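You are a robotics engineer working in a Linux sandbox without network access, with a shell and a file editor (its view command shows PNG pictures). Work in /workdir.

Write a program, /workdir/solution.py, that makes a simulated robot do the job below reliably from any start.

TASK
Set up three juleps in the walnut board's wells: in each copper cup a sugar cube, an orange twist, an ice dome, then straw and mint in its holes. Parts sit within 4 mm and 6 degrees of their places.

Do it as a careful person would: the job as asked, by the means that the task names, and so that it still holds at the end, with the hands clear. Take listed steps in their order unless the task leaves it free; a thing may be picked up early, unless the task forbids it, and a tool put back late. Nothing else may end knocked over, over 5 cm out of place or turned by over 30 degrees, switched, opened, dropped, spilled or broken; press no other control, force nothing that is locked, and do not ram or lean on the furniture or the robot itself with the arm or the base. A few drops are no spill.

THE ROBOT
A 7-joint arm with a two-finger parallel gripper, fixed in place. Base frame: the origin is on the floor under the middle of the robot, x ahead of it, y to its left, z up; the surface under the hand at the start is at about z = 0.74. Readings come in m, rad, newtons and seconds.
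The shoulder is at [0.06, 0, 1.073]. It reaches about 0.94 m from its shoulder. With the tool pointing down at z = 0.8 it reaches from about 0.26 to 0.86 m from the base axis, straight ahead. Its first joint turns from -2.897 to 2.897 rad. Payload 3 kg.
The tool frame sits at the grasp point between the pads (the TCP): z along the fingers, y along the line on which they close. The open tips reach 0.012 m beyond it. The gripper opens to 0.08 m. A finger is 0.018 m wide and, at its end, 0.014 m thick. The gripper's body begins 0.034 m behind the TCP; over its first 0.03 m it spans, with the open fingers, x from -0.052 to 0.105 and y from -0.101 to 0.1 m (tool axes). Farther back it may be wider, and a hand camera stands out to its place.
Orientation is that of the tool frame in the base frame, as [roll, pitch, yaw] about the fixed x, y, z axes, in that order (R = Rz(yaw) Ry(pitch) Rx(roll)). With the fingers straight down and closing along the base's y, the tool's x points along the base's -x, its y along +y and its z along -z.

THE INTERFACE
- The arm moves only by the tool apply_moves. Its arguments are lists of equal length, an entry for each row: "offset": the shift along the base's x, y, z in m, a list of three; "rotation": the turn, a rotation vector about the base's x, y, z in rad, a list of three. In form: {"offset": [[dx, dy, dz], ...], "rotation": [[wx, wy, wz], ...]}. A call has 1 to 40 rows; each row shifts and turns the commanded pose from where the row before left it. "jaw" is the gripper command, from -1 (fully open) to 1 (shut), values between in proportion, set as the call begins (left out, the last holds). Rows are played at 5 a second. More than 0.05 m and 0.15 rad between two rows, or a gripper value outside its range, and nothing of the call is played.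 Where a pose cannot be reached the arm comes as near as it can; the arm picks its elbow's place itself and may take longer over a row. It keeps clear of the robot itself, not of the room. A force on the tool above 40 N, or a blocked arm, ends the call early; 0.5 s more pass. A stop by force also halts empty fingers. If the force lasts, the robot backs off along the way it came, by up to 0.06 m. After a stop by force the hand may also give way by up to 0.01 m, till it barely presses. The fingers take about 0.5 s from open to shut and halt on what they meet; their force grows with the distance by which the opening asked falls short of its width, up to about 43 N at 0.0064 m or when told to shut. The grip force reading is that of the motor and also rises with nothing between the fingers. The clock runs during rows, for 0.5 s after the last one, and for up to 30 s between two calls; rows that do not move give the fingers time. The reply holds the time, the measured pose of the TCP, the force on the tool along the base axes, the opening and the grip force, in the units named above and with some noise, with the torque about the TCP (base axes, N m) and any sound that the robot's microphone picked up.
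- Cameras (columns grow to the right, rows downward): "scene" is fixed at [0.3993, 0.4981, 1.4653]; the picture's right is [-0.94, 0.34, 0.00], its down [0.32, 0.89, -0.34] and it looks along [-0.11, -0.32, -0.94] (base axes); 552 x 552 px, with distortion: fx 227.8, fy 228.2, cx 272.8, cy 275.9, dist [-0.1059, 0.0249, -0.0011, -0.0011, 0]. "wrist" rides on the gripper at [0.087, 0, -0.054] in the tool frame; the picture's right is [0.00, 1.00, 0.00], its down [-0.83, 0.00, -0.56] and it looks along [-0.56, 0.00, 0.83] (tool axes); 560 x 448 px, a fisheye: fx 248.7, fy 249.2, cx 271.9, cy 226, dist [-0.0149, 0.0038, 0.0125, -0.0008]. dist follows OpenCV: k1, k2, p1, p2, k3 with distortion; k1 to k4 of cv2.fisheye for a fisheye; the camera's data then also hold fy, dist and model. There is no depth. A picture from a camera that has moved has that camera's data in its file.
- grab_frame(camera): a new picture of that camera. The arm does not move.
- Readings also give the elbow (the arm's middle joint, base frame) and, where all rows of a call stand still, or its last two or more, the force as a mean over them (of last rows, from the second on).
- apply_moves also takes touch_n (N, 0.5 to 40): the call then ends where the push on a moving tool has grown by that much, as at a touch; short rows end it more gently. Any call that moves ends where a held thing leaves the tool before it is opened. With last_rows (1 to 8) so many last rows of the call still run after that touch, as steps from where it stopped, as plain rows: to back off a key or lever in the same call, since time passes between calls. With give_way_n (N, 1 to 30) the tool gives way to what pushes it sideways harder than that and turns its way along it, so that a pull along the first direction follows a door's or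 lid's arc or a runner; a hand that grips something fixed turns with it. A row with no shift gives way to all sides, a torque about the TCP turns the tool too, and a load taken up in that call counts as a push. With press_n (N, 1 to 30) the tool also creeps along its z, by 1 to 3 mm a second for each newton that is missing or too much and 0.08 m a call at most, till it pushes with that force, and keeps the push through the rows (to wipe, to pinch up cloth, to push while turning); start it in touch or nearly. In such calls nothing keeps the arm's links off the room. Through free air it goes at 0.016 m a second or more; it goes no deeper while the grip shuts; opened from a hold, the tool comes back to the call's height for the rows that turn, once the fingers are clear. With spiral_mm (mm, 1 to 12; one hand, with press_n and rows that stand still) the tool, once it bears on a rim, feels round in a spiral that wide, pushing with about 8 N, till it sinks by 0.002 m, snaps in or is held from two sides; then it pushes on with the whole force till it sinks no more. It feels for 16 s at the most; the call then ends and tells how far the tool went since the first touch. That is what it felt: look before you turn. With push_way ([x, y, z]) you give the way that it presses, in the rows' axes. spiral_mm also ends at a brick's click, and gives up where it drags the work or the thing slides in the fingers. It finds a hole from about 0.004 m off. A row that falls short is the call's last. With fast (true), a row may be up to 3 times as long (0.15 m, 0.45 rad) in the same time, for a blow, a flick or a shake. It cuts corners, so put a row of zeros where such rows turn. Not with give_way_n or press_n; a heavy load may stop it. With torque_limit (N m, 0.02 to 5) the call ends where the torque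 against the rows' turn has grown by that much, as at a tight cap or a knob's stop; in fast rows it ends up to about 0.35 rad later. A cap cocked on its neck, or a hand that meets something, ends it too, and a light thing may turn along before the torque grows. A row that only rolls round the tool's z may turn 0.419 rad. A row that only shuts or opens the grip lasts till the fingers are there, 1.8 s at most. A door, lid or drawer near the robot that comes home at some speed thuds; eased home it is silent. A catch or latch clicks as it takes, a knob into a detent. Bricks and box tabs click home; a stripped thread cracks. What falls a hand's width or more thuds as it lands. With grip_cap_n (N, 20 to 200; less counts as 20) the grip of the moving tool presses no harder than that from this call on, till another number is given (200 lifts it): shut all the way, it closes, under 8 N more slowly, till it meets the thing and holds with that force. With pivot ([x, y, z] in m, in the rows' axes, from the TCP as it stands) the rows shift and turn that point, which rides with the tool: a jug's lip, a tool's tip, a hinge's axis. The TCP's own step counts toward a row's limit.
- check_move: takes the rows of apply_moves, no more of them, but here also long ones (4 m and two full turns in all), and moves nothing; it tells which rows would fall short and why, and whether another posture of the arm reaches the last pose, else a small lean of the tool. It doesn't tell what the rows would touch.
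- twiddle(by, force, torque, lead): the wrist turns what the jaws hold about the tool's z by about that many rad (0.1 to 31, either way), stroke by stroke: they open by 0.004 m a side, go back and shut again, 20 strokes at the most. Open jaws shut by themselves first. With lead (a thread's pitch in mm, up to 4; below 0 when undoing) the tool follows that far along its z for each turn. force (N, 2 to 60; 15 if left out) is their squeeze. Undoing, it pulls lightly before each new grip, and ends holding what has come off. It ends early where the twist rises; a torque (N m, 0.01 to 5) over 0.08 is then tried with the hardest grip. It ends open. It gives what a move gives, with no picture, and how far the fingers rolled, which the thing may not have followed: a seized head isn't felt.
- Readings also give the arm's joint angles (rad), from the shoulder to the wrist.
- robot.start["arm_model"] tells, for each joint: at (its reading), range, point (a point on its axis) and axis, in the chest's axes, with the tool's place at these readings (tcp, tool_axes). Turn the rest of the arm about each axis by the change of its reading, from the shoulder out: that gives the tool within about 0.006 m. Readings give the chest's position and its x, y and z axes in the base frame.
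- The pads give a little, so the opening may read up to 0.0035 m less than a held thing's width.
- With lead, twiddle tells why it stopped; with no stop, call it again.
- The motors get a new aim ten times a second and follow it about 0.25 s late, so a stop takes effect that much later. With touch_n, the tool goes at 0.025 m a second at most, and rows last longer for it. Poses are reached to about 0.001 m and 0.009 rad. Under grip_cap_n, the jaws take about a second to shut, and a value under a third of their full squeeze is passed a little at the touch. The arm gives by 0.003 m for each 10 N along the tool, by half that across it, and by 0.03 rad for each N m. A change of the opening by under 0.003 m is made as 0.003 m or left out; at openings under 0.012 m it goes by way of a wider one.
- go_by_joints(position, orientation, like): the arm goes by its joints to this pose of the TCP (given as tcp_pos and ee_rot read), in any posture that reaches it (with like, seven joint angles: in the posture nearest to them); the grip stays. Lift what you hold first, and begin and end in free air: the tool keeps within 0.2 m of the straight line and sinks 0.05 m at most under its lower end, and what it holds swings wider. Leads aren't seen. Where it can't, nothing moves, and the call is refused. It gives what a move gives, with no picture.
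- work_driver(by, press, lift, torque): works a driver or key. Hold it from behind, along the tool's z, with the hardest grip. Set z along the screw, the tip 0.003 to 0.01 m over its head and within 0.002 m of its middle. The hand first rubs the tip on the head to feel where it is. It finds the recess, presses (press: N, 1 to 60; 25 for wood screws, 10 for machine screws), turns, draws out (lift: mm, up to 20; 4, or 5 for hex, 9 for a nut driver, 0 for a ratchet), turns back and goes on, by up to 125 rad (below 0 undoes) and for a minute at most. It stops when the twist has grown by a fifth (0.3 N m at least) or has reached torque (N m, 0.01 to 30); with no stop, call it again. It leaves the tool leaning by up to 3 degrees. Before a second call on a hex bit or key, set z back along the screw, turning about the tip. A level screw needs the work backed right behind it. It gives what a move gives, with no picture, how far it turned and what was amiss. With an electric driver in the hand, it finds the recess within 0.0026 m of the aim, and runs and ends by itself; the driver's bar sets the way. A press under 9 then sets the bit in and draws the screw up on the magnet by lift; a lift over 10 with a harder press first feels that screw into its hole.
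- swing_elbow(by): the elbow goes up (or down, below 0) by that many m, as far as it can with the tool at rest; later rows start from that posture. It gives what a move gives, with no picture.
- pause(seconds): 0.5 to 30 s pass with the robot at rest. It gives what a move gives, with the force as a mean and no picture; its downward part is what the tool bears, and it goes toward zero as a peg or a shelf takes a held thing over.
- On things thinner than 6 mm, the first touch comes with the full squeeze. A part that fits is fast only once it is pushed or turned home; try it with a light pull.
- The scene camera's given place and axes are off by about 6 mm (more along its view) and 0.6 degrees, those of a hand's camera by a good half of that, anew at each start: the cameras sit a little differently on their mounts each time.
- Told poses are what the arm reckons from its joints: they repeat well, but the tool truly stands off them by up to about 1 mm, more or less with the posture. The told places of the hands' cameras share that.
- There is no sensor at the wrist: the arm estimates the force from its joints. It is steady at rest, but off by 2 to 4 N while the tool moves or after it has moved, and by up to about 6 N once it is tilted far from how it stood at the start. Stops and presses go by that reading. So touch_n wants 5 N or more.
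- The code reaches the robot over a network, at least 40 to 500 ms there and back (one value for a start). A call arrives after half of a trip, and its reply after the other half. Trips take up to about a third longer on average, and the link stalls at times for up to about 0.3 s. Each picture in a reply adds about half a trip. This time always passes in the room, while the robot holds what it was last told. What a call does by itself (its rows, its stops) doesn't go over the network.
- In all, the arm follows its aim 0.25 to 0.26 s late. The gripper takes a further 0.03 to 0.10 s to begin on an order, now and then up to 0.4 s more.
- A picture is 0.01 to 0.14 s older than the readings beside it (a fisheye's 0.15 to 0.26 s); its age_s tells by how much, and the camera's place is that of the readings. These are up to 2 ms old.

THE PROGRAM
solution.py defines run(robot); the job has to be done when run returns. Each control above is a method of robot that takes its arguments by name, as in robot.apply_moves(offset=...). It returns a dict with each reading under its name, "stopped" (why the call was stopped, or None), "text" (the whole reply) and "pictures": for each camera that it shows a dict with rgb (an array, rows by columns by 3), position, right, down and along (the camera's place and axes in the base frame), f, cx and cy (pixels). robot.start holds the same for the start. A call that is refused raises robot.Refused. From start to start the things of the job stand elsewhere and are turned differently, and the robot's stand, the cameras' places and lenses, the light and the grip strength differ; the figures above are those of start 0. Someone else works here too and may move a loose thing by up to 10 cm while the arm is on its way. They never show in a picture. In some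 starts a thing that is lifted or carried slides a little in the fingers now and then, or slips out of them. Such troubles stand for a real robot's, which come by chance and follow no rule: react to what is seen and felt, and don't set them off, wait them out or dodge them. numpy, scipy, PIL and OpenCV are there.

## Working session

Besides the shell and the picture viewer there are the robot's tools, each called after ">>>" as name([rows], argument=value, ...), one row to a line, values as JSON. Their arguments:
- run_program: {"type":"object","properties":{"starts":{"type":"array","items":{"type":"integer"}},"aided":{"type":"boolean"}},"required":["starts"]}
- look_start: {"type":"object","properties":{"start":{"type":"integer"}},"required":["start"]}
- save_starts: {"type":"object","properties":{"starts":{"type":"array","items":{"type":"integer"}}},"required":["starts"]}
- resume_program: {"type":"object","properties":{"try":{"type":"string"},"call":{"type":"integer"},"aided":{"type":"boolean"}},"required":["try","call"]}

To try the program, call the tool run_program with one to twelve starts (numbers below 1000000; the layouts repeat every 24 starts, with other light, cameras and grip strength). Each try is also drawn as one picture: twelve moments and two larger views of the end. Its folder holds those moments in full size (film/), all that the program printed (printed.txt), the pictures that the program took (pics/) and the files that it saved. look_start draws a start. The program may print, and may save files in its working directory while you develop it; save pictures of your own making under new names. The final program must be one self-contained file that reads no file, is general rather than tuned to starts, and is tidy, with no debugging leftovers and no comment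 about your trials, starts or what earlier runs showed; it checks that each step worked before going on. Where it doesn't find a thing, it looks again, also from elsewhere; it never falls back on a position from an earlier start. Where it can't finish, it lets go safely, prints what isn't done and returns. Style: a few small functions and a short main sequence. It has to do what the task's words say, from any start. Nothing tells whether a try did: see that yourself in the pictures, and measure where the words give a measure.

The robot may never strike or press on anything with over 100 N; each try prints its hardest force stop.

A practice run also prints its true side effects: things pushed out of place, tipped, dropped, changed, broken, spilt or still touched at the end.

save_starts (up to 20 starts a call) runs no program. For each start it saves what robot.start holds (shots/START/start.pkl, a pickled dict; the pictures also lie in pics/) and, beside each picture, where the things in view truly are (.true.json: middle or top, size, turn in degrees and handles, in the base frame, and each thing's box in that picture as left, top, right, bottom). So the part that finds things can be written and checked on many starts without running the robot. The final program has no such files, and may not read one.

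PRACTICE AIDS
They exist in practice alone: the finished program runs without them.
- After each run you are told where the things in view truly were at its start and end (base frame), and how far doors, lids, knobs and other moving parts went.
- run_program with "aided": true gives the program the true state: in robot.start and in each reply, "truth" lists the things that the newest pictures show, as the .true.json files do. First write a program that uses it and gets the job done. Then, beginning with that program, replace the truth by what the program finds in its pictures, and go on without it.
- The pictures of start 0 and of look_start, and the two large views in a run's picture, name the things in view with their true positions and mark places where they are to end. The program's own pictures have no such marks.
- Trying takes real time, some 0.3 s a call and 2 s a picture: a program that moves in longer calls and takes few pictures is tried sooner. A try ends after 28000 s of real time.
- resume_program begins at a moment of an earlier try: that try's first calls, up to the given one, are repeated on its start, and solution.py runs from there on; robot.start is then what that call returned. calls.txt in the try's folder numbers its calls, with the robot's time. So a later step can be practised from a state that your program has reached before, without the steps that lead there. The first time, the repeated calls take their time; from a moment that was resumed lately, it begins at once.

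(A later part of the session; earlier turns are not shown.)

```bash
cd /workdir && cat src/f_stick.py src/g_room.py
```

```text
# ------------------------------------------------------------------ finding straws and stalks

def leaf(picture):
    return ramp(np.minimum(-1.5 * picture.red - 0.6 * picture.blue, -0.9 * picture.blue + 0.05), 0.08, 0.32)


def soot(picture):
    return ramp(picture.light, -0.6, -1.3) * ramp(picture.red, 0.3, 0.15)


def thin(layer):
    """What is left of a layer without its broad patches."""
    return cv2.morphologyEx(layer, cv2.MORPH_TOPHAT, cv2.getStructuringElement(cv2.MORPH_ELLIPSE, (19, 19)))


def agreed_points(pictures, layers, middle, reach):
    """Points in the room on which the marked pixels of several pictures agree."""
    rng, cloud, levels = np.random.default_rng(0), [], COUNTER + np.arange(0.001, 0.14, 0.002)
    wide = [cv2.dilate(layer, np.ones((2, 2))) for layer in layers]
    for picture, layer in zip(pictures, layers):
        smooth = cv2.GaussianBlur(layer, (0, 0), 1.5)
        crest = (smooth >= cv2.dilate(smooth, np.ones((1, 3)))) | (smooth >= cv2.dilate(smooth, np.ones((3, 1))))
        pixels = np.argwhere(crest & (layer > 0.5) & (picture.free > 0))[:, ::-1]
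        if len(pixels):
            ground = picture.on_level(pixels, COUNTER + 0.03)
            pixels = pixels[np.maximum(np.abs(ground - middle)[:, :2].max(1) - reach,
                                       np.linalg.norm(ground - picture.place, axis=1) - 0.5) < 0.03]
        if len(pixels):
            pixels = rng.permutation(pixels)[:700]
            rays = picture.rays(pixels)[:, None]
            points = picture.place + rays * (levels[:, None] - picture.place[2]) / rays[..., 2:]
            others = [k for k, other in enumerate(pictures) if other is not picture]
            support = blend([pictures[k] for k in others], [wide[k] for k in others], points)
            cloud.append(points[np.arange(len(points)), support.argmax(1)][support.max(1) > 0.45])
    return np.vstack(cloud + [np.zeros((0, 3))])


def straight_runs(cloud, most=8):
    """Stretches of a stick's length that a cloud covers well, as their middle and direction."""
    rng, runs = np.random.default_rng(0), []
    if len(cloud):
        cloud = cloud[np.unique(np.round(cloud / 0.002), axis=0, return_index=True)[1]]
    while len(cloud) > 10 and len(runs) < most:
        best = (0, None)
        for a in cloud[rng.integers(len(cloud), size=150)]:
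            near = cloud[np.linalg.norm(cloud - a, axis=1) < 0.1] - a
            ways = unit(rng.permutation(near[np.linalg.norm(near, axis=1) > 0.03])[:30])
            along = ways @ near.T
            close = (near ** 2).sum(1) - along ** 2 < 0.0025 ** 2
            for k in np.argsort(-close.sum(1))[:6]:
                covered = len(np.unique(np.round(along[k, close[k]] / 0.004)))
                if covered > best[0]:
                    best = (covered, near[close[k]] + a)
        if best[0] < 9:
            break
        middle = best[1].mean(0)
        way = np.linalg.svd(best[1] - middle, full_matrices=False)[2][0]
        runs.append((middle, way))
        along = (cloud - middle) @ way
        cloud = cloud[(np.linalg.norm(cloud - middle - np.outer(along, way), axis=1) > 0.007) | (abs(along) > 0.1)]
    return runs


def fit_line(pictures, layers, start, end, radius):
    """Fits a stretch of a stick to the stripes that it makes in the pictures; tells the share that was met."""
    share = 0.0
    for reach in (0.005, 0.003):
        way, steps = unit(end - start), np.linspace(0, 1, 24)[:, None]
        points, span, marks = start + steps * (end - start), np.arange(-40, 41) * (reach + 2 * radius) / 40, []
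        stripe = np.where(np.abs(span) < radius, 1.0, -1.0)[np.abs(span) < 2 * radius]
        for picture, layer in zip(pictures, layers):
            across = unit(np.cross(way, points - picture.place))
            pixels, weight = picture.view_of(points[:, None] + span[:, None] * across[:, None])
            slant = np.linalg.norm(np.cross(way, unit(points - picture.place)), axis=1)
            match = ndimage.correlate1d(picture.at(layer, pixels), 2 * stripe / len(stripe), mode="nearest")
            match[:, np.abs(span) > reach] = -1.0
            crest = np.maximum(match - 0.7 * match.max(1, keepdims=True), 0.0) + 1e-9
            spot = points + across * (crest @ span / crest.sum(1))[:, None]
            normal = unit(np.cross(way, spot - picture.place))
            marks.append(np.c_[steps, normal, (normal * spot).sum(1), weight.min(1) * slant ** 2, match.max(1)])
        marks = np.vstack(marks)
        step, normal, level = marks[:, :1], marks[:, 1:4], marks[:, 4]
        weight, clear = marks[:, 5] / (marks[:, 5].max() + 1e-9), ramp(marks[:, 6], 0.15, 0.45)
        rows = np.c_[(1 - step) * normal, step * normal]
        ends = prior = np.r_[start, end]
        for _ in range(8):
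            gap = (rows @ ends - level) / 0.0006
            trust = weight * clear / (1 + gap ** 2)
            ends = prior + np.linalg.solve((rows.T * trust) @ rows + 0.01 * np.eye(6), (rows.T * trust) @ (level - rows @ prior))
        start, end = ends[:3], ends[3:]
        share = (weight * clear * (np.abs(gap) < 2)).sum() / (weight.sum() + 1e-9)
    return start, end, share


def line_end(pictures, layers, guess, way, reach):
    """Where a stripe that runs along way stops, near the guess, and how sharply."""
    span = np.arange(-reach, reach, 0.0004)
    profile = blend(pictures, layers, guess + np.outer(span, way))
    drop = -ndimage.gaussian_filter1d(profile, 5.0, order=1, mode="nearest")
    return guess + span[drop.argmax()] * way, drop.max() * 12.5


def fit_mint(pictures, middle, way):
    """The stalk whose stem runs through middle."""
    layers, span = [leaf(p) for p in pictures], np.arange(-0.11, 0.11, 0.002)
    line = middle + np.outer(span, way)
    green = [ramp(-1.5 * p.red - 0.6 * p.blue, 0.12, 0.3) for p in pictures]
    bulk = ndimage.gaussian_filter1d(blend(pictures, green, line[:, None] + ring_round(way, 0.007)).mean(1), 2.5)
    core, options = blend(pictures, layers, line), []
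    for side in (1, -1):
        behind = side * (span[:, None] - span)
        stem = (behind > 0.015) & (behind < CROWN)
        score = np.minimum(bulk, 0.6) + 0.2 * bulk + (stem * (core - bulk)).sum(1) / 47
        options.append((score.max(), side, score.argmax()))
    _, side, at = max(options)
    low, high, share = fit_line(pictures, layers, line[at] - 0.1 * side * way, line[at] - 0.022 * side * way, STEM_RADIUS)
    way = unit(high - low)
    foot, sharp = line_end(pictures, layers, low - 0.011 * way, -way, 0.008)
    if sharp < 0.3:
        foot = low + (0.1 - CROWN) * way
    return Part(MINT, foot, bearing(way), way, quality=share * (bulk[at] > 0.3))


def find_mint(pictures, middle, reach):
    cloud = agreed_points(pictures, [thin(leaf(p)) for p in pictures], middle, reach + 0.06)
    return sure([fit_mint(pictures, *run) for run in straight_runs(cloud)], 0.42)


def fit_straw(pictures, middle, way):
    """The straw that runs through middle, measured from its upper end."""
    layers, way = [soot(p) for p in pictures], way * np.sign(way[2] + 1e-9)
    low, high, _ = fit_line(pictures, layers, middle - 0.025 * way, middle + 0.025 * way, STRAW_RADIUS)
    way = unit(high - low)
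    line = (low + high) / 2 + np.outer(np.arange(-0.02, 0.11, 0.002), way)
    stripe = blend(pictures, layers, line) - blend(pictures, layers, line[:, None] + ring_round(way, 0.009)).mean(1)
    top = line[np.argmax(np.cumsum(stripe - 0.25))]
    low, high, share = fit_line(pictures, layers, top - 0.08 * way, top - 0.008 * way, STRAW_RADIUS)
    way = unit(high - low)
    top, _ = line_end(pictures, layers, high + 0.008 * way, way, 0.012)
    foot = top - STICK * way
    if way[2] > 0.95 and abs(foot[2] - COUNTER - 0.012) < 0.014:
        return Part(STRAW, foot + (COUNTER + 0.006 - foot[2]) * way, way=way, quality=share)
    return Part(STRAW, foot, way=way, quality=0.0)


def find_straws(pictures, middle, reach):
    cloud = agreed_points(pictures, [thin(soot(p)) for p in pictures], middle, reach)
    return sure([fit_straw(pictures, *run) for run in straight_runs(cloud)], 0.6)


def stain(kind, picture):
    return leaf(picture) if kind is MINT else soot(picture)


def fit_planted(kind, pictures, seat):
    """The straw or stalk that stands in a dome's hole."""
    layers = [stain(kind, picture) for picture in pictures]
    rises = np.linspace(0.006, 0.034 if kind is MINT else 0.062, 8)[:, None]
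    trials = np.stack(np.meshgrid(*[np.linspace(-1, 1, count) for count in (7, 7, 1, 13, 13, 1)]), -1).reshape(-1, 1, 6)
    lines = seat + HOLE_DEPTH * UP + trials[..., :3] * [0.0045, 0.0045, 0] + rises * (UP + trials[..., 3:] * [0.16, 0.16, 0])
    line = lines[blend(pictures, [cv2.GaussianBlur(layer, (0, 0), 2) for layer in layers], lines).mean(1).argmax()]
    low, high, share = fit_line(pictures, layers, line[0], line[-1], kind.outline[0][1])
    way = unit(high - low)
    return Part(kind, low + way * (seat[2] - low[2]) / way[2], way=way, quality=share)


def fit_held(picture, kind, pose):
    """The straw or stalk that hangs from the fingers about at this pose, measured by its free end."""
    layers, radius = [stain(kind, picture)], kind.outline[0][1]
    length = pose.inverse()(picture.tool.p)[2]
    low, high, share = fit_line([picture], layers, pose(0.008 * UP), pose((length - 0.03) * UP), radius)
    way = unit(high - low)
    end, sharp = line_end([picture], layers, low - 0.008 * way, -way, 0.025)
    lens = picture.place + radius * unit(np.cross(way, np.cross(end - picture.place, way)))
    top, ray = high + 0.03 * way - lens, unit(end - picture.place)
    foot = lens + ray * (ray @ top + np.sqrt(max((ray @ top) ** 2 - top @ top + length ** 2, 0.0)))
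    stick = Part(kind, foot, quality=share * (sharp > 0.3))
    stick.pose = Pose(foot, turn(swing(pose.R[:, 2], lens + top - foot)) @ pose.R)
    return stick


FINDERS = {BOARD.name: find_boards, CUP.name: find_cups, CUBE.name: find_cubes, TWIST.name: find_twists,
           DOME.name: find_domes, STRAW.name: find_straws, MINT.name: find_mint}


def find(kind, pictures, middle, reach, **where):
    """The things of a kind that the pictures show within reach of a place, the best seen first."""
    return [part for part in FINDERS[kind.name](pictures, middle, reach, **where) if apart(part.middle, middle) < reach]


# ------------------------------------------------------------------ what stands on the counter

class Pair:
    """The heights that two pictures, taken side by side from one level, show by stereo."""
    CELL, LEVEL, RANGE = 0.0013, COUNTER - 0.012, 128

    def __init__(self, a, b):
        self.lens, base = a.place, apart(a.place, b.place)
        self.along = heading(bearing(b.place - a.place))
        self.across = np.cross(UP, self.along)
        x, y = np.meshgrid(np.arange(-0.3 - self.RANGE * self.CELL, 0.4, self.CELL), np.arange(-0.36, 0.36, self.CELL))
        plane = at_height(a.place, self.LEVEL) + x[..., None] * self.along + y[..., None] * self.across
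        self.corner = plane[0, 0]
        spots = [picture.pixels(plane) for picture in (a, b)]
        left, right = (np.uint8(np.clip(110 * np.sqrt(p.at(p.rgb, at) / 50), 0, 255)) for p, at in zip((a, b), spots))
        matcher = cv2.StereoSGBM_create(0, self.RANGE, 5, P1=300, P2=2400, disp12MaxDiff=1, uniquenessRatio=10,
                                        speckleWindowSize=60, speckleRange=2, mode=cv2.STEREO_SGBM_MODE_SGBM_3WAY)
        shift = matcher.compute(left, right) / 16.0
        free = [cv2.erode(p.at(p.free, at), np.ones((7, 7))) > 0 for p, at in zip((a, b), spots)]
        rows, columns = np.indices(shift.shape)
        known = (shift > 0) & free[0] & free[1][rows, np.clip(columns - shift.astype(int), 0, columns)]
        rise = shift * self.CELL / (base + shift * self.CELL)
        points = plane + (self.lens - plane) * rise[..., None]
        self.height = np.where(known, points[..., 2], np.nan).astype(np.float32)
        raised = points[..., 2] > COUNTER + 0.012
        self.points = np.vstack([points[::2, ::2][(known & raised)[::2, ::2]],
                                 points[::12, ::12][(known & ~raised)[::12, ::12]]])

    def gap(self, points):
        """How far below the points the surface is seen, along the lines of sight; nan where unknown."""
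        spot = self.lens + (points - self.lens) * ((self.LEVEL - self.lens[2]) / (points[:, 2:] - self.lens[2]))
        cells = np.round([(spot - self.corner) @ self.across / self.CELL, (spot - self.corner) @ self.along / self.CELL])
        return points[:, 2] - ndimage.map_coordinates(self.height, cells, order=0, cval=np.nan)


def surfaces(pictures):
    """Points on the counter and on what stands there, where the stereo pairs of a row of pictures agree."""
    pairs = [Pair(a, b) for a, b in zip(pictures, pictures[1:])
             if 0.03 < apart(a.place, b.place) < 0.12 and abs(a.place[2] - b.place[2]) < 0.004]
    points = np.vstack([pair.points for pair in pairs])
    points = points[np.unique(np.round(points / 0.003) @ [1e6, 1e3, 1], return_index=True)[1]]
    agree = through = 0
    for pair in pairs:
        gap = pair.gap(points)
        agree, through = agree + (np.abs(gap) < 0.005), through + (gap > 0.012)
    return points[(agree >= 3) & (agree > 0.8 * through)]


def with_cards(points, middle, far):
    """Carries the leaning cards at the back on up to their tops, which lie too near the camera for stereo."""
    cards = points[((points - middle) @ far > 0.15) & (points[:, 2] > COUNTER + 0.045)][::3]
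    slope = UP + np.tan(np.radians(30)) * far
    return np.vstack([points] + [(cards + rise * slope)[cards[:, 2] + rise < 1.01] for rise in np.arange(0, 0.22, 0.01)])


def hand_skin(width):
    """Points on the fingers, the gripper's body, the camera and the wrist, in the tool frame."""
    boxes = [([-0.021, -0.102, -0.044], [0.021, 0.102, -0.034], 0.005),
             ([-0.032, -0.104, -0.1], [0.032, 0.104, -0.042], 0.006),
             ([-0.052, -0.021, -0.085], [0.11, 0.021, -0.041], 0.006)]
    for side in (-1, 1):
        for back, front, thick in ((0.002, FINGERTIP, 0.015), (-0.01, 0.002, 0.02), (-0.034, -0.01, 0.026)):
            boxes.append(([-PAD[0], side * width / 2, back], [PAD[0], side * (width / 2 + thick), front], 0.004))
    wrist = [radius * circle(40) - back * UP for back, radius in zip(np.arange(0.1, 0.3, 0.01), [0.047] * 5 + [0.062] * 15)]
    return np.vstack([box_skin(*box) for box in boxes] + wrist)


class Relief:
    """The height of everything on the counter, to keep the hand and its load clear of it."""
    MARGINS = (0.0, 0.003, 0.006, 0.010, 0.016)
    FINES = (12.0, 3.0, 1.2, 0.5, 0.2)

    def __init__(self, points, parts, middle):
        self.grid = Grid(middle, 0.8, 0.002)
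        low = points[:, 2] < COUNTER + 0.018
        self.counter = cv2.morphologyEx(self.drawn(points), cv2.MORPH_CLOSE, self.disc(0.02)) > 0
        own = cv2.dilate(self.drawn(np.vstack([part.pose(skin(part.kind)) for part in parts])), self.disc(0.011))
        dish = self.drawn(np.array([part.pose(0.02 * UP) for part in parts if part.kind in (CUBE, TWIST)]).reshape(-1, 3))
        dish = cv2.dilate(dish, self.disc(0.045))
        self.taken = (dish > 0) | (own > COUNTER + 0.06)
        own = np.maximum(own + 0.008, dish)
        self.fixed = cv2.dilate(self.drawn(points[~low & (points[:, 2] > own[self.cells(points)])]), np.ones((2, 2)))
        self.stand(parts)

    def disc(self, radius):
        size = 2 * int(np.ceil(radius / self.grid.cell)) + 1
        return cv2.getStructuringElement(cv2.MORPH_ELLIPSE, (size, size))

    def cells(self, points):
        cells = np.clip(np.round(self.grid.cells(points)).astype(int), 0, self.grid.size - 1)
        return cells[..., 1], cells[..., 0]

    def drawn(self, points):
        image = np.zeros((self.grid.size, self.grid.size), np.float32)
        np.maximum.at(image, self.cells(points), points[:, 2].astype(np.float32))
        return image

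    def stand(self, parts):
        """Takes these parts as standing among the fixed things."""
        heights = np.maximum(self.fixed, self.drawn(np.vstack([part.pose(skin(part.kind)) for part in parts])))
        self.ceilings = [cv2.dilate(heights, self.disc(margin)) + margin for margin in self.MARGINS]
        return self

    def fine(self, points):
        """A cost that grows as the points come near to anything, or to what stands above them."""
        if points[:, 2].min() < COUNTER + 0.001:
            return np.inf
        cells = self.cells(points)
        depths = [(ceiling[cells] - points[:, 2]).max() for ceiling in self.ceilings]
        return sum(fine * (0.3 + 0.7 * ramp(depth, 0, 0.015)) for fine, depth in zip(self.FINES, depths) if depth > 0)

    def open_spots(self):
        """Places on the bare counter, those with the most room round them first."""
        def room(blocked):
            return cv2.distanceTransform(np.uint8(~blocked), cv2.DIST_L2, 5) * self.grid.cell

        level = np.minimum(room(~self.counter), room(self.taken | (self.ceilings[0] > 0)))
        return self.grid.peaks(np.minimum(level, 0.09) + 0.2 * np.minimum(room(self.ceilings[0] > COUNTER + 0.04), 0.2)
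                               + 0.01 * level, 0.06, 0.02, COUNTER, most=60)

    def headroom(self, points):
        """How far the points have to be raised to pass over everything."""
        return (np.maximum(self.ceilings[-1][self.cells(points)], COUNTER + 0.03) - points[:, 2]).max()
```

```bash
cd /workdir && cat src/h_plan.py src/i_hand.py src/j_count.py
```

```text
# ------------------------------------------------------------------ choosing a grip

def tips(pose):
    """The corners of the fingertips, seen along the line on which they close."""
    return pose([[-PAD[0], 0, FINGERTIP], [PAD[0], 0, FINGERTIP]])


def grasp_on(kind, tilt, yaw):
    """The tool's pose in a part's frame. A stalk's leaves are taken near the fingertips, which then clear the counter."""
    return Pose(kind.grip * UP, facing(yaw, tilt)).backed(0.004 if kind is MINT else 0.0)


def crown_grasps(stalk):
    """Tool poses that take a lying stalk by its leaves from any side, with the fingers beside its stem."""
    crown, poses = stalk.pose(CROWN * UP), []
    for yaw in ALL_ROUND:
        across, along = -stalk.way @ heading(yaw), abs(stalk.way @ heading(yaw + np.pi / 2)) + 1e-6
        aside = max(0.0, PAD[0] + 0.002 + (STEM_RADIUS - np.hypot(0.010 * along, 0.016 * across) * abs(across)) / along)
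        for tilt in (0.0, 0.25, -0.25, 0.5, -0.5):
            pose = Pose(crown - np.sign(across) * aside * heading(yaw), facing(yaw, tilt))
            poses.append(pose.shifted(UP * (crown[2] - 0.011 - tips(pose)[:, 2].min())))
    return poses


def parting(kind):
    """The opening that lets go of a part."""
    return kind.opening if kind in (CUP, DOME, MINT) else kind.width + 0.005


def release_pose(kind, seat, grasp):
    """The tool's pose for letting go of a part over its seat, the fingertips just clear of the cup or the straw."""
    pose = seat @ grasp
    if kind in (CUP, STRAW):
        return pose
    top = seat.p[2] + (STICK + 0.003 if kind is MINT else CUP_HEIGHT - kind.seat[2] + 0.0015)
    return pose.shifted(UP * (top - tips(pose)[:, 2].min()))


def sight_line(grasp):
    """Points between the camera and the foot of a held stick, in the tool frame."""
    return np.linspace(LENS, grasp.inverse()(0.03 * UP), 40)[:-4]


class Planner:
    """Weighs tool poses by the room round the hand and by the arm's reach."""
    LIMIT = 9.0

    def __init__(self, joints, relief):
        self.joints, self.relief = joints, relief

    def cost(self, pose, hand):
        lean = np.arccos(np.clip(-pose.R[2, 2], -1, 1))
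        if lean > 1.55:
            return np.inf
        return max(self.relief.fine(pose(hand)), self.relief.fine(pose.backed(0.04)(hand))) + 0.3 * lean ** 2

    def reaches(self, pose):
        inward = -0.02 * heading(self.joints.azimuth(pose.p))
        return all(self.joints.solve(near) is not None
                   for near in (pose, pose.backed(0.04), pose.shifted(0.05 * UP), pose.shifted(0.12 * UP + inward)))

    def costs(self, poses, hand, within=4.0):
        """The cost of each pose; those out of reach, and those much worse than the best, count as impossible."""
        costs, best = np.array([self.cost(pose, hand) for pose in poses]), np.inf
        for k in np.argsort(costs):
            if costs[k] < min(self.LIMIT, best + within) and self.reaches(poses[k]):
                best = min(best, costs[k])
            else:
                costs[k] = np.inf
        return costs

    def best(self, poses, opening):
        """The least cost among the poses, and the pose that has it."""
        costs = self.costs(poses, hand_skin(opening), 0.0)
        return costs.min(), poses[costs.argmin()]

    def grasp(self, part, seat, at_pick, at_seat):
        """The cost of the best way to take a part to its seat, the grasp, and the seat's turn that goes with it,
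        given what else stands about at either end."""
        kind, best = part.kind, (np.inf, None, 0.0)
        yaws = np.array(kind.sides)
        spin = np.abs(wrap(yaws[:, None] - yaws))
        alike = np.abs(wrap(spin, 2 * np.pi / kind.turns)) < 1e-6
        turning = np.where(alike, 0.0 if kind.turns == ROUND else 2.0 * (spin > 0.1), np.inf)
        grasps = [[grasp_on(kind, tilt, yaw) for yaw in yaws] for tilt in kind.tilts]
        self.relief.stand(at_pick)
        picks = [self.costs([part.pose @ grasp for grasp in row], hand_skin(kind.opening)) + 0.1 * rank
                 for rank, row in enumerate(grasps)]
        self.relief.stand(at_seat)
        for row, pick in zip(grasps, picks):
            if pick.min() < best[0]:
                hand = np.vstack([hand_skin(parting(kind))] + [sight_line(row[0])] * (kind is MINT))
                total = pick[:, None] + turning + self.costs([release_pose(kind, seat, g) for g in row], hand)
                i, j = np.unravel_index(total.argmin(), total.shape)
                if total[i, j] < best[0]:
                    best = total[i, j], row[i], yaws[j] - yaws[i]
        return best


# ------------------------------------------------------------------ moving, looking and gripping

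class Trouble(Exception):
    """Something that keeps a step from going as planned."""


class Hand(Arm):
    """The arm with its camera and its load. It keeps clear of what its relief holds."""

    def __init__(self, robot):
        super().__init__(robot)
        self.mount, self.white, self.relief = np.zeros(6), None, None
        self.load = self.held = None
        self.sights, self.dice = [], np.random.default_rng(0)

    def shape(self):
        """Points on the hand and its load, in the tool frame."""
        load = [self.held(skin(self.load.kind, 0.004))] if self.load else []
        return np.vstack([hand_skin(self.width)] + load)

    def headroom(self, pose, shape):
        return self.relief.headroom(pose(shape)) if self.relief else 0.0

    def holds(self, kind):
        """A straw is held too lightly for the grip force to tell; the camera checks on that."""
        return abs(self.width - kind.width) < 0.004 and (self.squeeze > 3 or kind is STRAW)

    def go(self, *poses, **options):
        arrived = self.move(*poses, **options)
        if self.load and not self.holds(self.load.kind):
            raise Trouble(f"a {self.load.kind.name} slipped from the fingers")
        if not arrived:
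            raise Trouble("the arm was stopped on its way")

    def within_reach(self, pose):
        """The pose, drawn towards the middle of the arm's range as far as it has to be."""
        way = heading(self.joints.azimuth(pose.p)) * np.sign(0.55 - apart(pose.p, self.joints.shoulder))
        nearer = (pose.shifted(pull * way) for pull in np.arange(0, 0.3, 0.015))
        return next((near for near in nearer if self.joints.solve(near) is not None), pose)

    def travel(self, goal):
        """Goes to a pose, over whatever stands in the way."""
        shape, path = self.shape(), [self.aim] + self.steps(self.aim, goal, 0.015)
        rises = [self.headroom(pose, shape) for pose in path]
        if max(rises) <= 0.001:
            return self.go(goal)
        level = max(pose.p[2] + max(rise, 0.0) for pose, rise in zip(path, rises))
        first, last = (self.within_reach(Pose(at_height(end.p, level), end.R)) for end in (self.aim, goal))
        self.go(first, first, last, last, goal)

    def frame(self):
        self.go(self.aim, self.aim)
        data = self.robot.grab_frame(camera="wrist")["pictures"]["wrist"]
        self.sights.append((self.pose.R, told_axes(data)))
        return data, self.pose, self.width

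    def snap(self):
        """A picture, with the tool's pose as the camera's data tell it, which is finer than the arm's reading."""
        data, pose, width = self.frame()
        tool = Pose(pose.p, told_axes(data).T @ tool_from_camera(self.sights)[0])
        return Picture(data, tool, width, self.mount, self.white)

    def level(self, axes):
        """Rocks the wrist until it comes to rest along these axes, more exactly than it can be told to."""
        goal = Pose(self.aim.p, tool_from_camera(self.sights)[1] @ axes)
        for slack in np.linspace(0.0006, 0.0012, 300):
            if (np.linalg.norm(self.pose.R[:, 2] - goal.R[:, 2]) < slack + 0.0004
                    and np.linalg.norm(self.snap().tool.R[:, 2] - axes[:, 2]) < slack):
                return
            self.go(Pose(goal.p, turn(self.dice.uniform(-0.04, 0.04, 3)) @ goal.R), goal)

    def viewpoint(self, lens, yaw, tilt):
        """The pose that takes the camera to a place, or as near as the arm and the things on the counter let it."""
        azimuth, shape = self.joints.azimuth(lens), self.shape()
        yaw = azimuth + np.clip(0.8 + wrap(yaw - azimuth - 0.8), -1.85, 3.45)
        way = heading(azimuth) * np.sign(0.55 - apart(lens, self.joints.shoulder))
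        for pull, lean in product(np.arange(0, 0.3, 0.02), (0.0, 0.15, 0.3)):
            R = turn(lean * np.cross(UP, way)) @ facing(yaw, tilt)
            pose = Pose(lens + pull * way - R @ LENS, R)
            pose = pose.shifted(UP * max(self.headroom(pose, shape), 0.0))
            if self.joints.solve(pose) is not None:
                return pose
        return self.aim

    def look(self, lens, yaw, tilt=0.0):
        self.travel(self.viewpoint(lens, yaw, tilt))
        return self.snap()

    def look_round(self, spot, yaw, height=0.16, spread=0.3):
        """Three pictures of a spot from above, facing along yaw unless another way gets nearer."""
        best = (np.inf, [])
        for aside in (0.0, 0.5 * np.pi, -0.5 * np.pi, np.pi):
            lenses = spot + height * (UP + spread * np.array([[-1.1, 1, 0], [-1.1, -1, 0], [0.4, 0, 0]])
                                      @ turn((yaw + aside) * UP).T)
            poses = [self.viewpoint(lens, yaw + aside, -0.15) for lens in lenses]
            miss = sum(2 * apart(pose(LENS), lens) + 0.5 * (pose(LENS) - lens)[2] for pose, lens in zip(poses, lenses))
            best = min(best, (miss + 0.01 * abs(aside), poses), key=lambda option: option[0])
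            if best[0] < 0.03:
                break
        pictures = []
        for pose in best[1]:
            self.travel(pose)
            pictures.append(self.snap())
        return pictures

    def pinch_lightly(self, kind):
        """The jaws stop only roughly where asked, so they close to a straw's own width until they happen to bite."""
        for spare in np.linspace(0.0004, 0.0, 25):
            self.open(kind.pinch + spare)
            self.go(self.aim, self.aim, self.aim)
            if self.squeeze > 1.5:
                return True
            self.open(kind.opening - 0.003)
        return False

    def grip(self, part, grasp):
        """Closes on a part and works out how it sits between the pads."""
        if part.kind is STRAW:
            caught = self.pinch_lightly(STRAW)
        else:
            self.open(part.kind.pinch)
            self.go(self.aim)
            caught = self.holds(part.kind)
        if not caught:
            raise Trouble(f"the fingers missed a {part.kind.name}")
        off = self.snap().tool.inverse() @ part.pose @ grasp
        self.load = part
        self.held = Pose(off.p * [1, 0, 1], turn(turn_vector(off.R) * [0, 1, 0])) @ grasp.inverse()

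    def release(self):
        """Lets go, and draws the fingers back."""
        part, self.load = self.load, None
        part.pose = self.pose @ self.held
        self.open(parting(part.kind))
        self.go(self.aim, self.aim.backed(0.04), stride=0.015)


# ------------------------------------------------------------------ knowing the counter

class Counter:
    """The board, the parts that lie loose, and those that have been put in their places."""

    def __init__(self, hand, middle, far):
        self.hand, self.middle, self.far = hand, middle, far
        self.board, self.loose, self.placed = None, [], [{}, {}, {}]

    def things(self, *but):
        placed = [part for well in self.placed for part in well.values()]
        return [part for part in [self.board, *self.loose, *placed] if part not in but]

    def refresh(self):
        self.hand.relief.stand(self.things(self.hand.load))

    def host(self, kind, well):
        return self.board if kind is CUP else self.placed[well][(DOME if kind in (STRAW, MINT) else CUP).name]

    def seat(self, kind, well):
        host = self.host(kind, well)
        axes = turn((host if host.kind is DOME else self.board).yaw * UP)
        return Pose(host.foot + axes @ (np.array(kind.seat) + [(kind is CUP) * (well - 1) * WELL_PITCH, 0, 0]), axes)

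    def note(self, kind, pictures, middle, reach):
        """Replaces what was known of a kind's loose parts round a place by what the pictures show."""
        placed = [well[kind.name] for well in self.placed if kind.name in well]
        kept = [part for part in self.loose if part.kind is kind and apart(part.middle, middle) >= reach]
        seen = [part.face(self.far - np.pi / 2) if kind in (CUBE, DOME) else part
                for part in find(kind, pictures, middle, reach)
                if all(np.linalg.norm(part.middle - other.middle) > 0.015 for other in placed + kept)]
        self.loose = [part for part in self.loose if part.kind is not kind] + (seen + kept)[:3 - len(placed)]

    def sweep(self, shift=0.0):
        """Pictures of the whole working area, taken in rows."""
        far, left = heading(self.far), heading(self.far + np.pi / 2)
        rows = ((-0.21, np.linspace(0.32, -0.38, 11), 0.0), (-0.03, np.linspace(-0.38, 0.32, 11), 0.0),
                (0.1, np.linspace(0.26, -0.3, 9), np.pi))
        return [self.hand.look(self.middle + (depth + shift + 0.02 * (-1) ** k) * far + side * left + 1.07 * UP,
                               self.far + yaw, -0.25)
                for depth, sides, yaw in rows for k, side in enumerate(sides)]

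    def search(self, kinds, pictures):
        for kind in kinds:
            self.note(kind, pictures, self.middle - 0.1 * heading(self.far) - 0.03 * heading(self.far + np.pi / 2), 0.45)


def overview(hand, shift):
    """Frames from high over the counter, all round the front of the robot."""
    frames = []
    for azimuth, radius, yaw in ((-0.1, 0.42, 0), (0.15, 0.55, 0.7), (0.4, 0.45, 0), (0.6, 0.58, -0.7),
                                 (0.85, 0.45, 0), (1.05, 0.58, 0.7), (1.35, 0.45, 0)):
        lens = at_height(hand.joints.shoulder, 1.14) + (radius + shift) * heading(azimuth)
        hand.travel(hand.viewpoint(lens, azimuth + yaw, -0.15))
        frames.append(hand.frame())
    return frames


def survey(hand):
    """Measures the camera's mount, then finds the parts and all that stands round them."""
    for shift in (0.0, 0.06, -0.05):
        frames = overview(hand, shift)
        hand.white = white_of([frame[0] for frame in frames])
        pictures = [Picture(*frame, hand.mount, hand.white) for frame in frames]
        hand.mount = calibrate(pictures)
        domes = np.array([dome.foot for dome in find(DOME, pictures, np.array([0.45, 0.3, 0.0]), 0.55)[:3]])
        if len(domes) >= 2:
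            break
    else:
        raise Trouble("the ice domes are nowhere to be seen")
    middle = at_height(domes.mean(0), 0.0)
    row = np.linalg.svd((domes - domes.mean(0))[:, :2])[2][0]
    counter = Counter(hand, middle, bearing(middle) + wrap(bearing(row) + np.pi / 2 - bearing(middle), np.pi))
    for shift in (0.0, -0.05):
        pictures = counter.sweep(shift)
        boards = find(BOARD, pictures, middle - 0.12 * heading(counter.far), 0.4)
        if boards:
            break
    else:
        raise Trouble("the board is nowhere to be seen")
    counter.board = boards[0].face(counter.far - np.pi / 2)
    counter.search(KINDS[1:], pictures)
    hand.relief = Relief(with_cards(surfaces(pictures), middle, heading(counter.far)), counter.things(), middle)
    return counter
```

```bash
cd /workdir && cat old/src_v1/j_job.py && cat exp/log.py dev.py
```

```text
# ------------------------------------------------------------------ knowing the counter

class Counter:
    """The board, the parts that lie loose, and those that have been put in their places."""

    def __init__(self, hand, middle, far):
        self.hand, self.middle, self.far = hand, middle, far
        self.board, self.loose, self.placed = None, [], [{}, {}, {}]

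    def things(self, *but):
        placed = [part for well in self.placed for part in well.values()]
        return [part for part in [self.board, *self.loose, *placed] if part not in but]

    def refresh(self):
        self.hand.relief.stand(self.things(self.hand.load))

    def host(self, kind, well):
        return self.board if kind is CUP else self.placed[well][(DOME if kind in (STRAW, MINT) else CUP).name]

    def seat(self, kind, well):
        host = self.host(kind, well)
        axes = turn((host if host.kind is DOME else self.board).yaw * UP)
        return Pose(host.foot + axes @ (np.array(kind.seat) + [(kind is CUP) * (well - 1) * WELL_PITCH, 0, 0]), axes)

    def note(self, kind, pictures, middle, reach):
        """Replaces what was known of a kind's loose parts round a place by what the pictures show."""
        placed = [well[kind.name] for well in self.placed if kind.name in well]
        kept = [part for part in self.loose if part.kind is kind and apart(part.middle, middle) >= reach]
        seen = [part.face(self.far - np.pi / 2) if kind in (CUBE, DOME) else part for part in find(kind, pictures, middle, reach)
                if all(np.linalg.norm(part.middle - other.middle) > 0.015 for other in placed + kept)]
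        self.loose = [part for part in self.loose if part.kind is not kind] + (seen + kept)[:3 - len(placed)]

    def sweep(self, shift=0.0):
        """Pictures of the whole working area, taken in rows."""
        far, left = heading(self.far), heading(self.far + np.pi / 2)
        rows = ((-0.21, np.linspace(0.32, -0.38, 11), 0.0), (-0.03, np.linspace(-0.38, 0.32, 11), 0.0),
                (0.1, np.linspace(0.26, -0.3, 9), np.pi))
        return [self.hand.look(self.middle + (depth + shift + 0.02 * (-1) ** k) * far + side * left + 1.07 * UP,
                               self.far + yaw, -0.25)
                for depth, sides, yaw in rows for k, side in enumerate(sides)]

    def search(self, kinds, pictures):
        for kind in kinds:
            self.note(kind, pictures, self.middle - 0.1 * heading(self.far) - 0.03 * heading(self.far + np.pi / 2), 0.45)


def overview(hand, shift):
    """Frames from high over the counter, all round the front of the robot."""
    frames = []
    for azimuth, radius, yaw in ((-0.1, 0.42, 0), (0.15, 0.55, 0.7), (0.4, 0.45, 0), (0.6, 0.58, -0.7),
                                 (0.85, 0.45, 0), (1.05, 0.58, 0.7), (1.35, 0.45, 0)):
        hand.aim_lens(at_height(hand.joints.shoulder, 1.14) + (radius + shift) * heading(azimuth), azimuth + yaw, -0.15)
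        frames.append(hand.frame())
    return frames


def survey(hand):
    """Measures the camera's mount, then finds the parts and all that stands round them."""
    for shift in (0.0, 0.06, -0.05):
        frames = overview(hand, shift)
        hand.white = white_of([frame[0] for frame in frames])
        pictures = [Picture(*frame, hand.mount, hand.white) for frame in frames]
        hand.mount = calibrate(pictures)
        domes = np.array([dome.foot for dome in find(DOME, pictures, np.array([0.45, 0.3, 0.0]), 0.55)[:3]])
        if len(domes) >= 2:
            break
    else:
        raise Trouble("the ice domes are nowhere to be seen")
    middle = at_height(domes.mean(0), 0.0)
    row = np.linalg.svd((domes - domes.mean(0))[:, :2])[2][0]
    counter = Counter(hand, middle, bearing(middle) + wrap(bearing(row) + np.pi / 2 - bearing(middle), np.pi))
    for shift in (0.0, -0.05):
        pictures = counter.sweep(shift)
        boards = find(BOARD, pictures, middle - 0.12 * heading(counter.far), 0.4)
        if boards:
            break
    else:
        raise Trouble("the board is nowhere to be seen")
    counter.board = boards[0].face(counter.far - np.pi / 2)
    counter.search(KINDS[1:], pictures)
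    hand.relief = Relief(with_cards(surfaces(pictures), middle, heading(counter.far)), counter.things(), middle)
    return counter


# ------------------------------------------------------------------ the steps

def plan(counter, part, seat, host=None):
    """The cost of taking a part to a seat, the grasp, and the turn of the seat that goes with it."""
    open_host = host if part.kind in (CUBE, TWIST, DOME) else None
    result = Planner(counter.hand.joints, counter.hand.relief).grasp(
        part, seat, counter.things(part), counter.things(part, open_host))
    counter.refresh()
    return result


def look_closely(counter, part, yaw):
    """Measures a loose part from near by; raises Trouble if it isn't where it was."""
    hand, kind = counter.hand, part.kind
    pictures = hand.look_round(part.middle + UP * (0.04 if kind in (CUP, DOME, STRAW) else 0.0), yaw, 0.2 if kind is MINT else 0.16)
    seen = [other for other in find(kind, pictures, part.middle, 0.02)
            if np.linalg.norm(other.middle - part.middle) < 0.006 and other.way @ part.way > 0.99]
    if not seen:
        counter.note(kind, hand.look_round(at_height(part.middle, COUNTER), yaw, 0.28), part.middle, 0.16)
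        raise Trouble(f"a {kind.name} has been moved")
    spin = turn_vector(seen[0].pose.R.T @ part.pose.R)[2]
    part.pose = seen[0].pose.spun(spin - wrap(spin, 2 * np.pi / kind.turns) * (kind.turns != ROUND))


def take(counter, part, grasp):
    hand, goal = counter.hand, part.pose @ grasp
    hand.open(part.kind.opening)
    hand.travel(goal.backed(0.04))
    hand.snap()
    hand.go(goal, touch_n=6)
    hand.settle(goal)
    hand.grip(part, grasp)
    counter.refresh()


def put(counter, seat):
    hand, kind = counter.hand, counter.hand.load.kind
    hand.go(hand.aim.shifted(0.05 * UP), stride=0.02)
    hand.snap()

    def goal():
        return release_pose(kind, seat, hand.held.inverse())

    hover = {CUP.name: 0.025, DOME.name: 0.06, STRAW.name: HOLE_DEPTH + 0.018, MINT.name: 0.04}.get(kind.name, 0.02)
    hand.travel(goal().shifted(hover * UP))
    picture = hand.snap()
    if kind in (STRAW, MINT):
        stick = fit_held(picture, kind, hand.pose @ hand.held)
        if stick.quality > 0.6:
            hand.held = hand.pose.inverse() @ stick.pose
            seat = Pose(seat.p, turn(swing(stick.way, UP)) @ stick.pose.R)
    hand.settle(goal().shifted((hover - 0.012) * UP))
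    hand.feel(hand.aim.shifted((0.012 - hover) * UP))
    hand.settle(goal(), *((0.0007, 25) if kind in (CUBE, TWIST) else (0.004, 0)))
    hand.snap()
    hand.release()


def stand_up(counter, stick, seat):
    """Takes a leaning straw or stalk by its top and stands it upright in the middle of its hole."""
    hand = counter.hand
    hand.relief.stand(counter.things(stick))
    sides = [grasp_on(stick.kind, 0.0, yaw) for yaw in bearing(seat.R[:, 0]) - stick.yaw + np.array([0, np.pi])]
    costs = Planner(hand.joints, hand.relief).costs([stick.pose @ grasp for grasp in sides], hand_skin(stick.kind.opening))
    counter.refresh()
    if costs.min() == np.inf:
        raise Trouble(f"no room to stand a {stick.kind.name} up")
    take(counter, stick, sides[costs.argmin()])
    hand.snap()
    now = hand.pose @ hand.held
    goal = Pose(seat.p, turn(swing(now.R[:, 2], UP)) @ now.R) @ hand.held.inverse()
    hand.go(hand.aim.shifted(0.003 * UP), goal.shifted(0.003 * UP), stride=0.003)
    hand.settle(goal.shifted(0.002 * UP))
    hand.go(hand.aim.shifted(-0.002 * UP))
    hand.snap()
    hand.release()


def inspect(counter, kind, well):
    """The part as it stands at its seat, or None."""
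    hand, seat = counter.hand, counter.seat(kind, well).p
    yaw = hand.joints.split(hand.aim)[1]
    if kind in (STRAW, MINT):
        hand.open(0.06)
        yaws = counter.board.yaw + np.array([0.25, 0.75, 1.25, 1.75]) * np.pi
        yaws = sorted(yaws, key=lambda yaw: wrap(yaw - hand.joints.azimuth(seat) - 0.8))
        stick = fit_planted(kind, [hand.look(seat + 0.195 * UP - 0.1 * heading(yaw), yaw, 0.3) for yaw in yaws], seat)
        return stick if stick.quality > 0.6 else None
    if kind in (CUBE, TWIST):
        rim = counter.placed[well][CUP.name].pose(CUP_HEIGHT * UP)
        pictures = [hand.look(rim + 0.11 * UP + 0.016 * heading(yaw + side), yaw, -0.1) for side in (0.0, 2.1, 4.2)]
    else:
        pictures = hand.look_round(seat + kind.outline[-1][0] * UP, yaw, 0.14)
    return next(iter(find(kind, pictures, seat, 0.025, floor=seat[2])), None)


def in_place(part, seat):
    """Whether a part sits well within 4 mm and 6 degrees of its seat."""
    turned = 0.0 if part.kind.turns == ROUND else wrap(part.yaw - bearing(seat.R[:, 0]), 2 * np.pi / part.kind.turns)
    return (max(apart(part.foot, seat.p), apart(part.middle, seat.p)) < 0.0033 and abs(part.foot[2] - seat.p[2]) < 0.003
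            and np.hypot(turned, np.arccos(part.way[2])) < np.radians(4.5))


def fit(counter, kind, well):
    """Brings a part of a kind to its place at a well."""
    for _ in range(4):
        try:
            seat = counter.seat(kind, well)
            plans = [(*plan(counter, part, seat, counter.host(kind, well)), part) for part in counter.loose if part.kind is kind]
            if not plans:
                counter.search([kind], counter.sweep(-0.03))
                continue
            cost, grasp, spin, part = min(plans, key=lambda option: option[0])
            if grasp is None:
                print("no grasp")
                return
            counter.hand.open(max(kind.opening, 0.05))
            look_closely(counter, part, counter.hand.joints.split(part.pose @ grasp)[1])
            take(counter, part, grasp)
            put(counter, seat.spun(spin))
            counter.loose.remove(part)
            part.pose = seat
            counter.placed[well][kind.name] = part
            counter.refresh()
            for _ in range(4):
                seen = inspect(counter, kind, well)
                if seen:
                    part.pose = seen.face(counter.board.yaw).pose if kind is DOME else seen.pose
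                    counter.refresh()
                if not seen or in_place(seen, seat) or kind not in (STRAW, MINT):
                    return
                stand_up(counter, part, seat)
            return
        except Trouble as trouble:
            print(trouble)
            hand = counter.hand
            if hand.load:
                hand.snap = lambda: None
                part, hand.load = hand.load, None
                del hand.snap
                hand.snap()
                counter.note(kind, hand.look_round(at_height(hand.pose.p, COUNTER), hand.joints.split(hand.aim)[1], 0.3), hand.pose.p, 0.2)
            counter.refresh()


def run(robot):
    hand = Hand(robot)
    counter = survey(hand)
    for kind in (CUP, CUBE, TWIST, DOME):
        for well in (2, 1, 0):
            fit(counter, kind, well)
    for well in (2, 1, 0):
        for kind in (STRAW, MINT):
            fit(counter, kind, well)
    hand.travel(Pose(at_height(counter.board.foot, 1.1), facing(counter.far)))
    hand.snap()


# ---------------------------------------------------------------- development log
import pickle, sys, traceback, time
np.set_printoptions(linewidth=200, suppress=True, precision=1)
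LOG = dict(frames=[], events=[], calls=[], tag=[], truth={})
_out = open('log.txt', 'w')
def say(*a):
    _print('%4d %6.1f' % (len(LOG['calls']), LOG['calls'][-1]['time_s'] if LOG['calls'] else 0), *a, file=_out, flush=True)
_print = print
def print(*a):
    say('PRINT', *a)
NAMES = {'copper cup': 'cup', 'sugar cube': 'cube', 'orange twist': 'twist', 'ice dome': 'dome', 'straw': 'straw', 'mint stalk': 'mint', 'walnut board': 'board'}
def true_of(part, at=None):
    at = part.middle if at is None else at
    T = [t for t in LOG.get('T', []) if NAMES[part.kind.name] in t['name'] and 'block' not in t['name']]
    return min(T, key=lambda t: np.linalg.norm(t['centre'] - at), default=None)
def versus(part):
    t = true_of(part)
    if t is None: return 'no truth'
    return 'true-est %s yaw %.0f tilt %d' % ((t['centre'] - part.middle) * 1e3, np.degrees(wrap(np.radians(t['yaw']) - part.yaw, 2 * np.pi / part.kind.turns)), t['tilt'])
class Spy:
    def __init__(s, robot): s.r = robot; s.start = robot.start; s.Refused = robot.Refused
    def __getattr__(s, name):
        f = getattr(s.r, name)
        def call(**k):
            r = f(**k)
            LOG['calls'].append({**{q: r.get(q) for q in ('time_s', 'tcp_pos', 'ee_rot', 'contact_force', 'grip_width', 'finger_force', 'stopped', 'joint angles', 'sound')}, 'name': name, 'tag': '/'.join(LOG['tag'])})
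            if r.get('time_s') is None: LOG['calls'][-1]['time_s'] = LOG['calls'][-2]['time_s']
            if name == 'grab_frame': LOG['T'] = r.get('truth', [])
            if r.get('stopped'): say('STOP', '/'.join(LOG['tag']), r['stopped'][:150], r.get('contact_force'), r.get('tcp_pos'))
            if r.get('sound'): say('SOUND', r['sound'])
            return r
        return call
def traced(name, after=None, owner=None):
    f = getattr(owner, name) if owner else globals()[name]
    def g(*a, **k):
        LOG['tag'].append(name)
        try: r = f(*a, **k)
        finally: LOG['tag'].pop()
        if after: after(r, *a, **k)
        return r
    setattr(owner, name, g) if owner else globals().__setitem__(name, g)
def _frame(r, hand):
    rec = dict(call=len(LOG['calls']), p=hand.pose.p, R=hand.pose.R, width=hand.width, tag='/'.join(LOG['tag']), truth=LOG['T'], step=LOG.get('step'),
               load=hand.load and hand.load.kind.name, held=hand.load and tuple(hand.held), cam={k: v for k, v in r[0].items() if k != 'rgb'})
    LOG['frames'].append(rec); LOG['mount'], LOG['white'] = hand.mount, hand.white
    if hand.load:
        q = Part(hand.load.kind, [0, 0, 0]); q.pose = hand.pose @ hand.held; t = true_of(q)
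        if t: say('   held', rec['tag'], 'off', (t['centre'] - q.middle) @ hand.pose.R * 1e3, 'tilt %d/%.0f' % (t['tilt'], np.degrees(np.arccos(min(q.way[2], 1)))), 'yaw %.0f' % np.degrees(wrap(np.radians(t['yaw']) - q.yaw, 2 * np.pi / q.kind.turns)), 'w %.1f f %.1f' % (hand.width * 1e3, hand.squeeze), 'level', turn_vector(q.pose.R @ turn(-q.yaw * UP))[:2] * 1e3 if q.way[2] > 0.99 else '')
def _inspect(r, counter, kind, well):
    seat = counter.seat(kind, well); q = Part(kind, seat.p, bearing(seat.R[:, 0]))
    say('   inspect', kind.name, well, 'TRUE vs seat:', versus(q), '| seen', r and ('foot %s mid %s yaw %.1f tilt %.1f q %.2f' % ((r.foot - seat.p) @ seat.R * 1e3, (r.middle - q.middle) @ seat.R * 1e3, np.degrees(wrap(r.yaw - q.yaw, 2 * np.pi / kind.turns)), np.degrees(np.arccos(r.way[2])), r.quality)))
    LOG['events'].append(('inspect', len(LOG['frames']), kind.name, well, tuple(seat), true_of(q)))
def _survey(c, hand):
    say('survey mount', hand.mount * 1e3, [(NAMES[k.name], sum(p.kind is k for p in c.loose)) for k in KINDS[1:]], 'board %.0f' % np.degrees(wrap(c.board.yaw - c.far + np.pi / 2)))
    LOG['counter'] = c
traced('frame', _frame, Hand)
traced('survey', _survey)
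traced('inspect', _inspect)
traced('look_closely', lambda r, c, part, *a: say('   close', versus(part)))
traced('plan', lambda r, c, part, *a, **k: say('   plan', part.middle * 1e3, '%.1f' % r[0], '' if r[1] is None else 'tilt %.2f' % np.arccos(-r[1].R[2, 2])))
traced('settle', lambda r, h, pose, *a, **k: r or say('   unsettled', '/'.join(LOG['tag']), (pose.p - h.pose.p) * 1e3, turn_vector(pose.R @ h.pose.R.T) * 1e3), Hand)
for _n in ('take', 'put', 'stand_up'): traced(_n)
_fit = fit
def fit(counter, kind, well):
    LOG['step'] = (kind.name, well); say('FIT', kind.name, well); return _fit(counter, kind, well)
_run = run
def run(robot):
    t = time.time()
    try: _run(Spy(robot))
    except Exception: say(traceback.format_exc()); _print('CRASH')
    say('END real %.0f' % (time.time() - t))
    c = LOG.pop('counter', None)
    if c: LOG.update(middle=c.middle, far=c.far, fixed=c.hand.relief.fixed)
    LOG['start'] = {k: v for k, v in robot.start.items() if k != 'pictures'}
    pickle.dump(LOG, open('log.pkl', 'wb'))
import glob,pickle,time,sys
exec(''.join(open(f).read() for f in sorted(glob.glob('/workdir/src/*.py'))))
COUNTER=0.74
def loadset(s,mount=None):
    d=pickle.load(open(f'/workdir/data/s{s}.pkl','rb'))
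    if mount is None:
        try: mount=pickle.load(open('/workdir/data/mounts.pkl','rb'))[s]
        except Exception: mount=np.zeros(6)
    white=white_of([v['pic'] for v in d['views']])
    P=[Picture(v['pic'],Pose(v['p'],v['R']),v['width'],mount,white) for v in d['views']]
    return P,d
def truth(d,name): return [t for t in d['truth'] if name in t['name']]
def save(f,im): cv2.imwrite('/workdir/v/'+f,np.clip(im,0,255).astype(np.uint8)[...,::-1] if im.ndim==3 else np.clip(im,0,255).astype(np.uint8))
def tile(ims,cols):
    ims=list(ims)
    while len(ims)%cols: ims.append(np.zeros_like(ims[0]))
    return np.vstack([np.hstack(ims[i:i+cols]) for i in range(0,len(ims),cols)])
np.set_printoptions(linewidth=170,suppress=True,precision=2)
class Run:
    def __init__(s,name):
        s.dir=glob.glob(f'/workdir/runs/{name}*')[0] if '_' not in name else '/workdir/runs/'+name
        s.L=pickle.load(open(s.dir+'/log.pkl','rb')); s.F=s.L['frames']
        names=sorted(glob.glob(s.dir+'/pics/*_wrist.png'),key=lambda n:int(n.split('/')[-1].split('_')[0]))[1:]
        for f,n in zip(s.F,names): f['file']=n
    def rgb(s,f): return cv2.imread(f['file'])[...,::-1]
    def pic(s,f): return Picture({**f['cam'],'rgb':s.rgb(f)},Pose(f['p'],f['R']),f['width'],s.L['mount'],s.L['white'])
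    def sel(s,tag=None,kind=None,well=None): return [f for f in s.F if (tag is None or f['tag']==tag) and (kind is None or f['step'] and kind in f['step'][0]) and (well is None or f['step'] and f['step'][1]==well)]
def label(im,t):
    im=np.ascontiguousarray(im).astype(np.uint8); cv2.putText(im,str(t),(3,13),0,0.45,(255,255,0),1); return im
```

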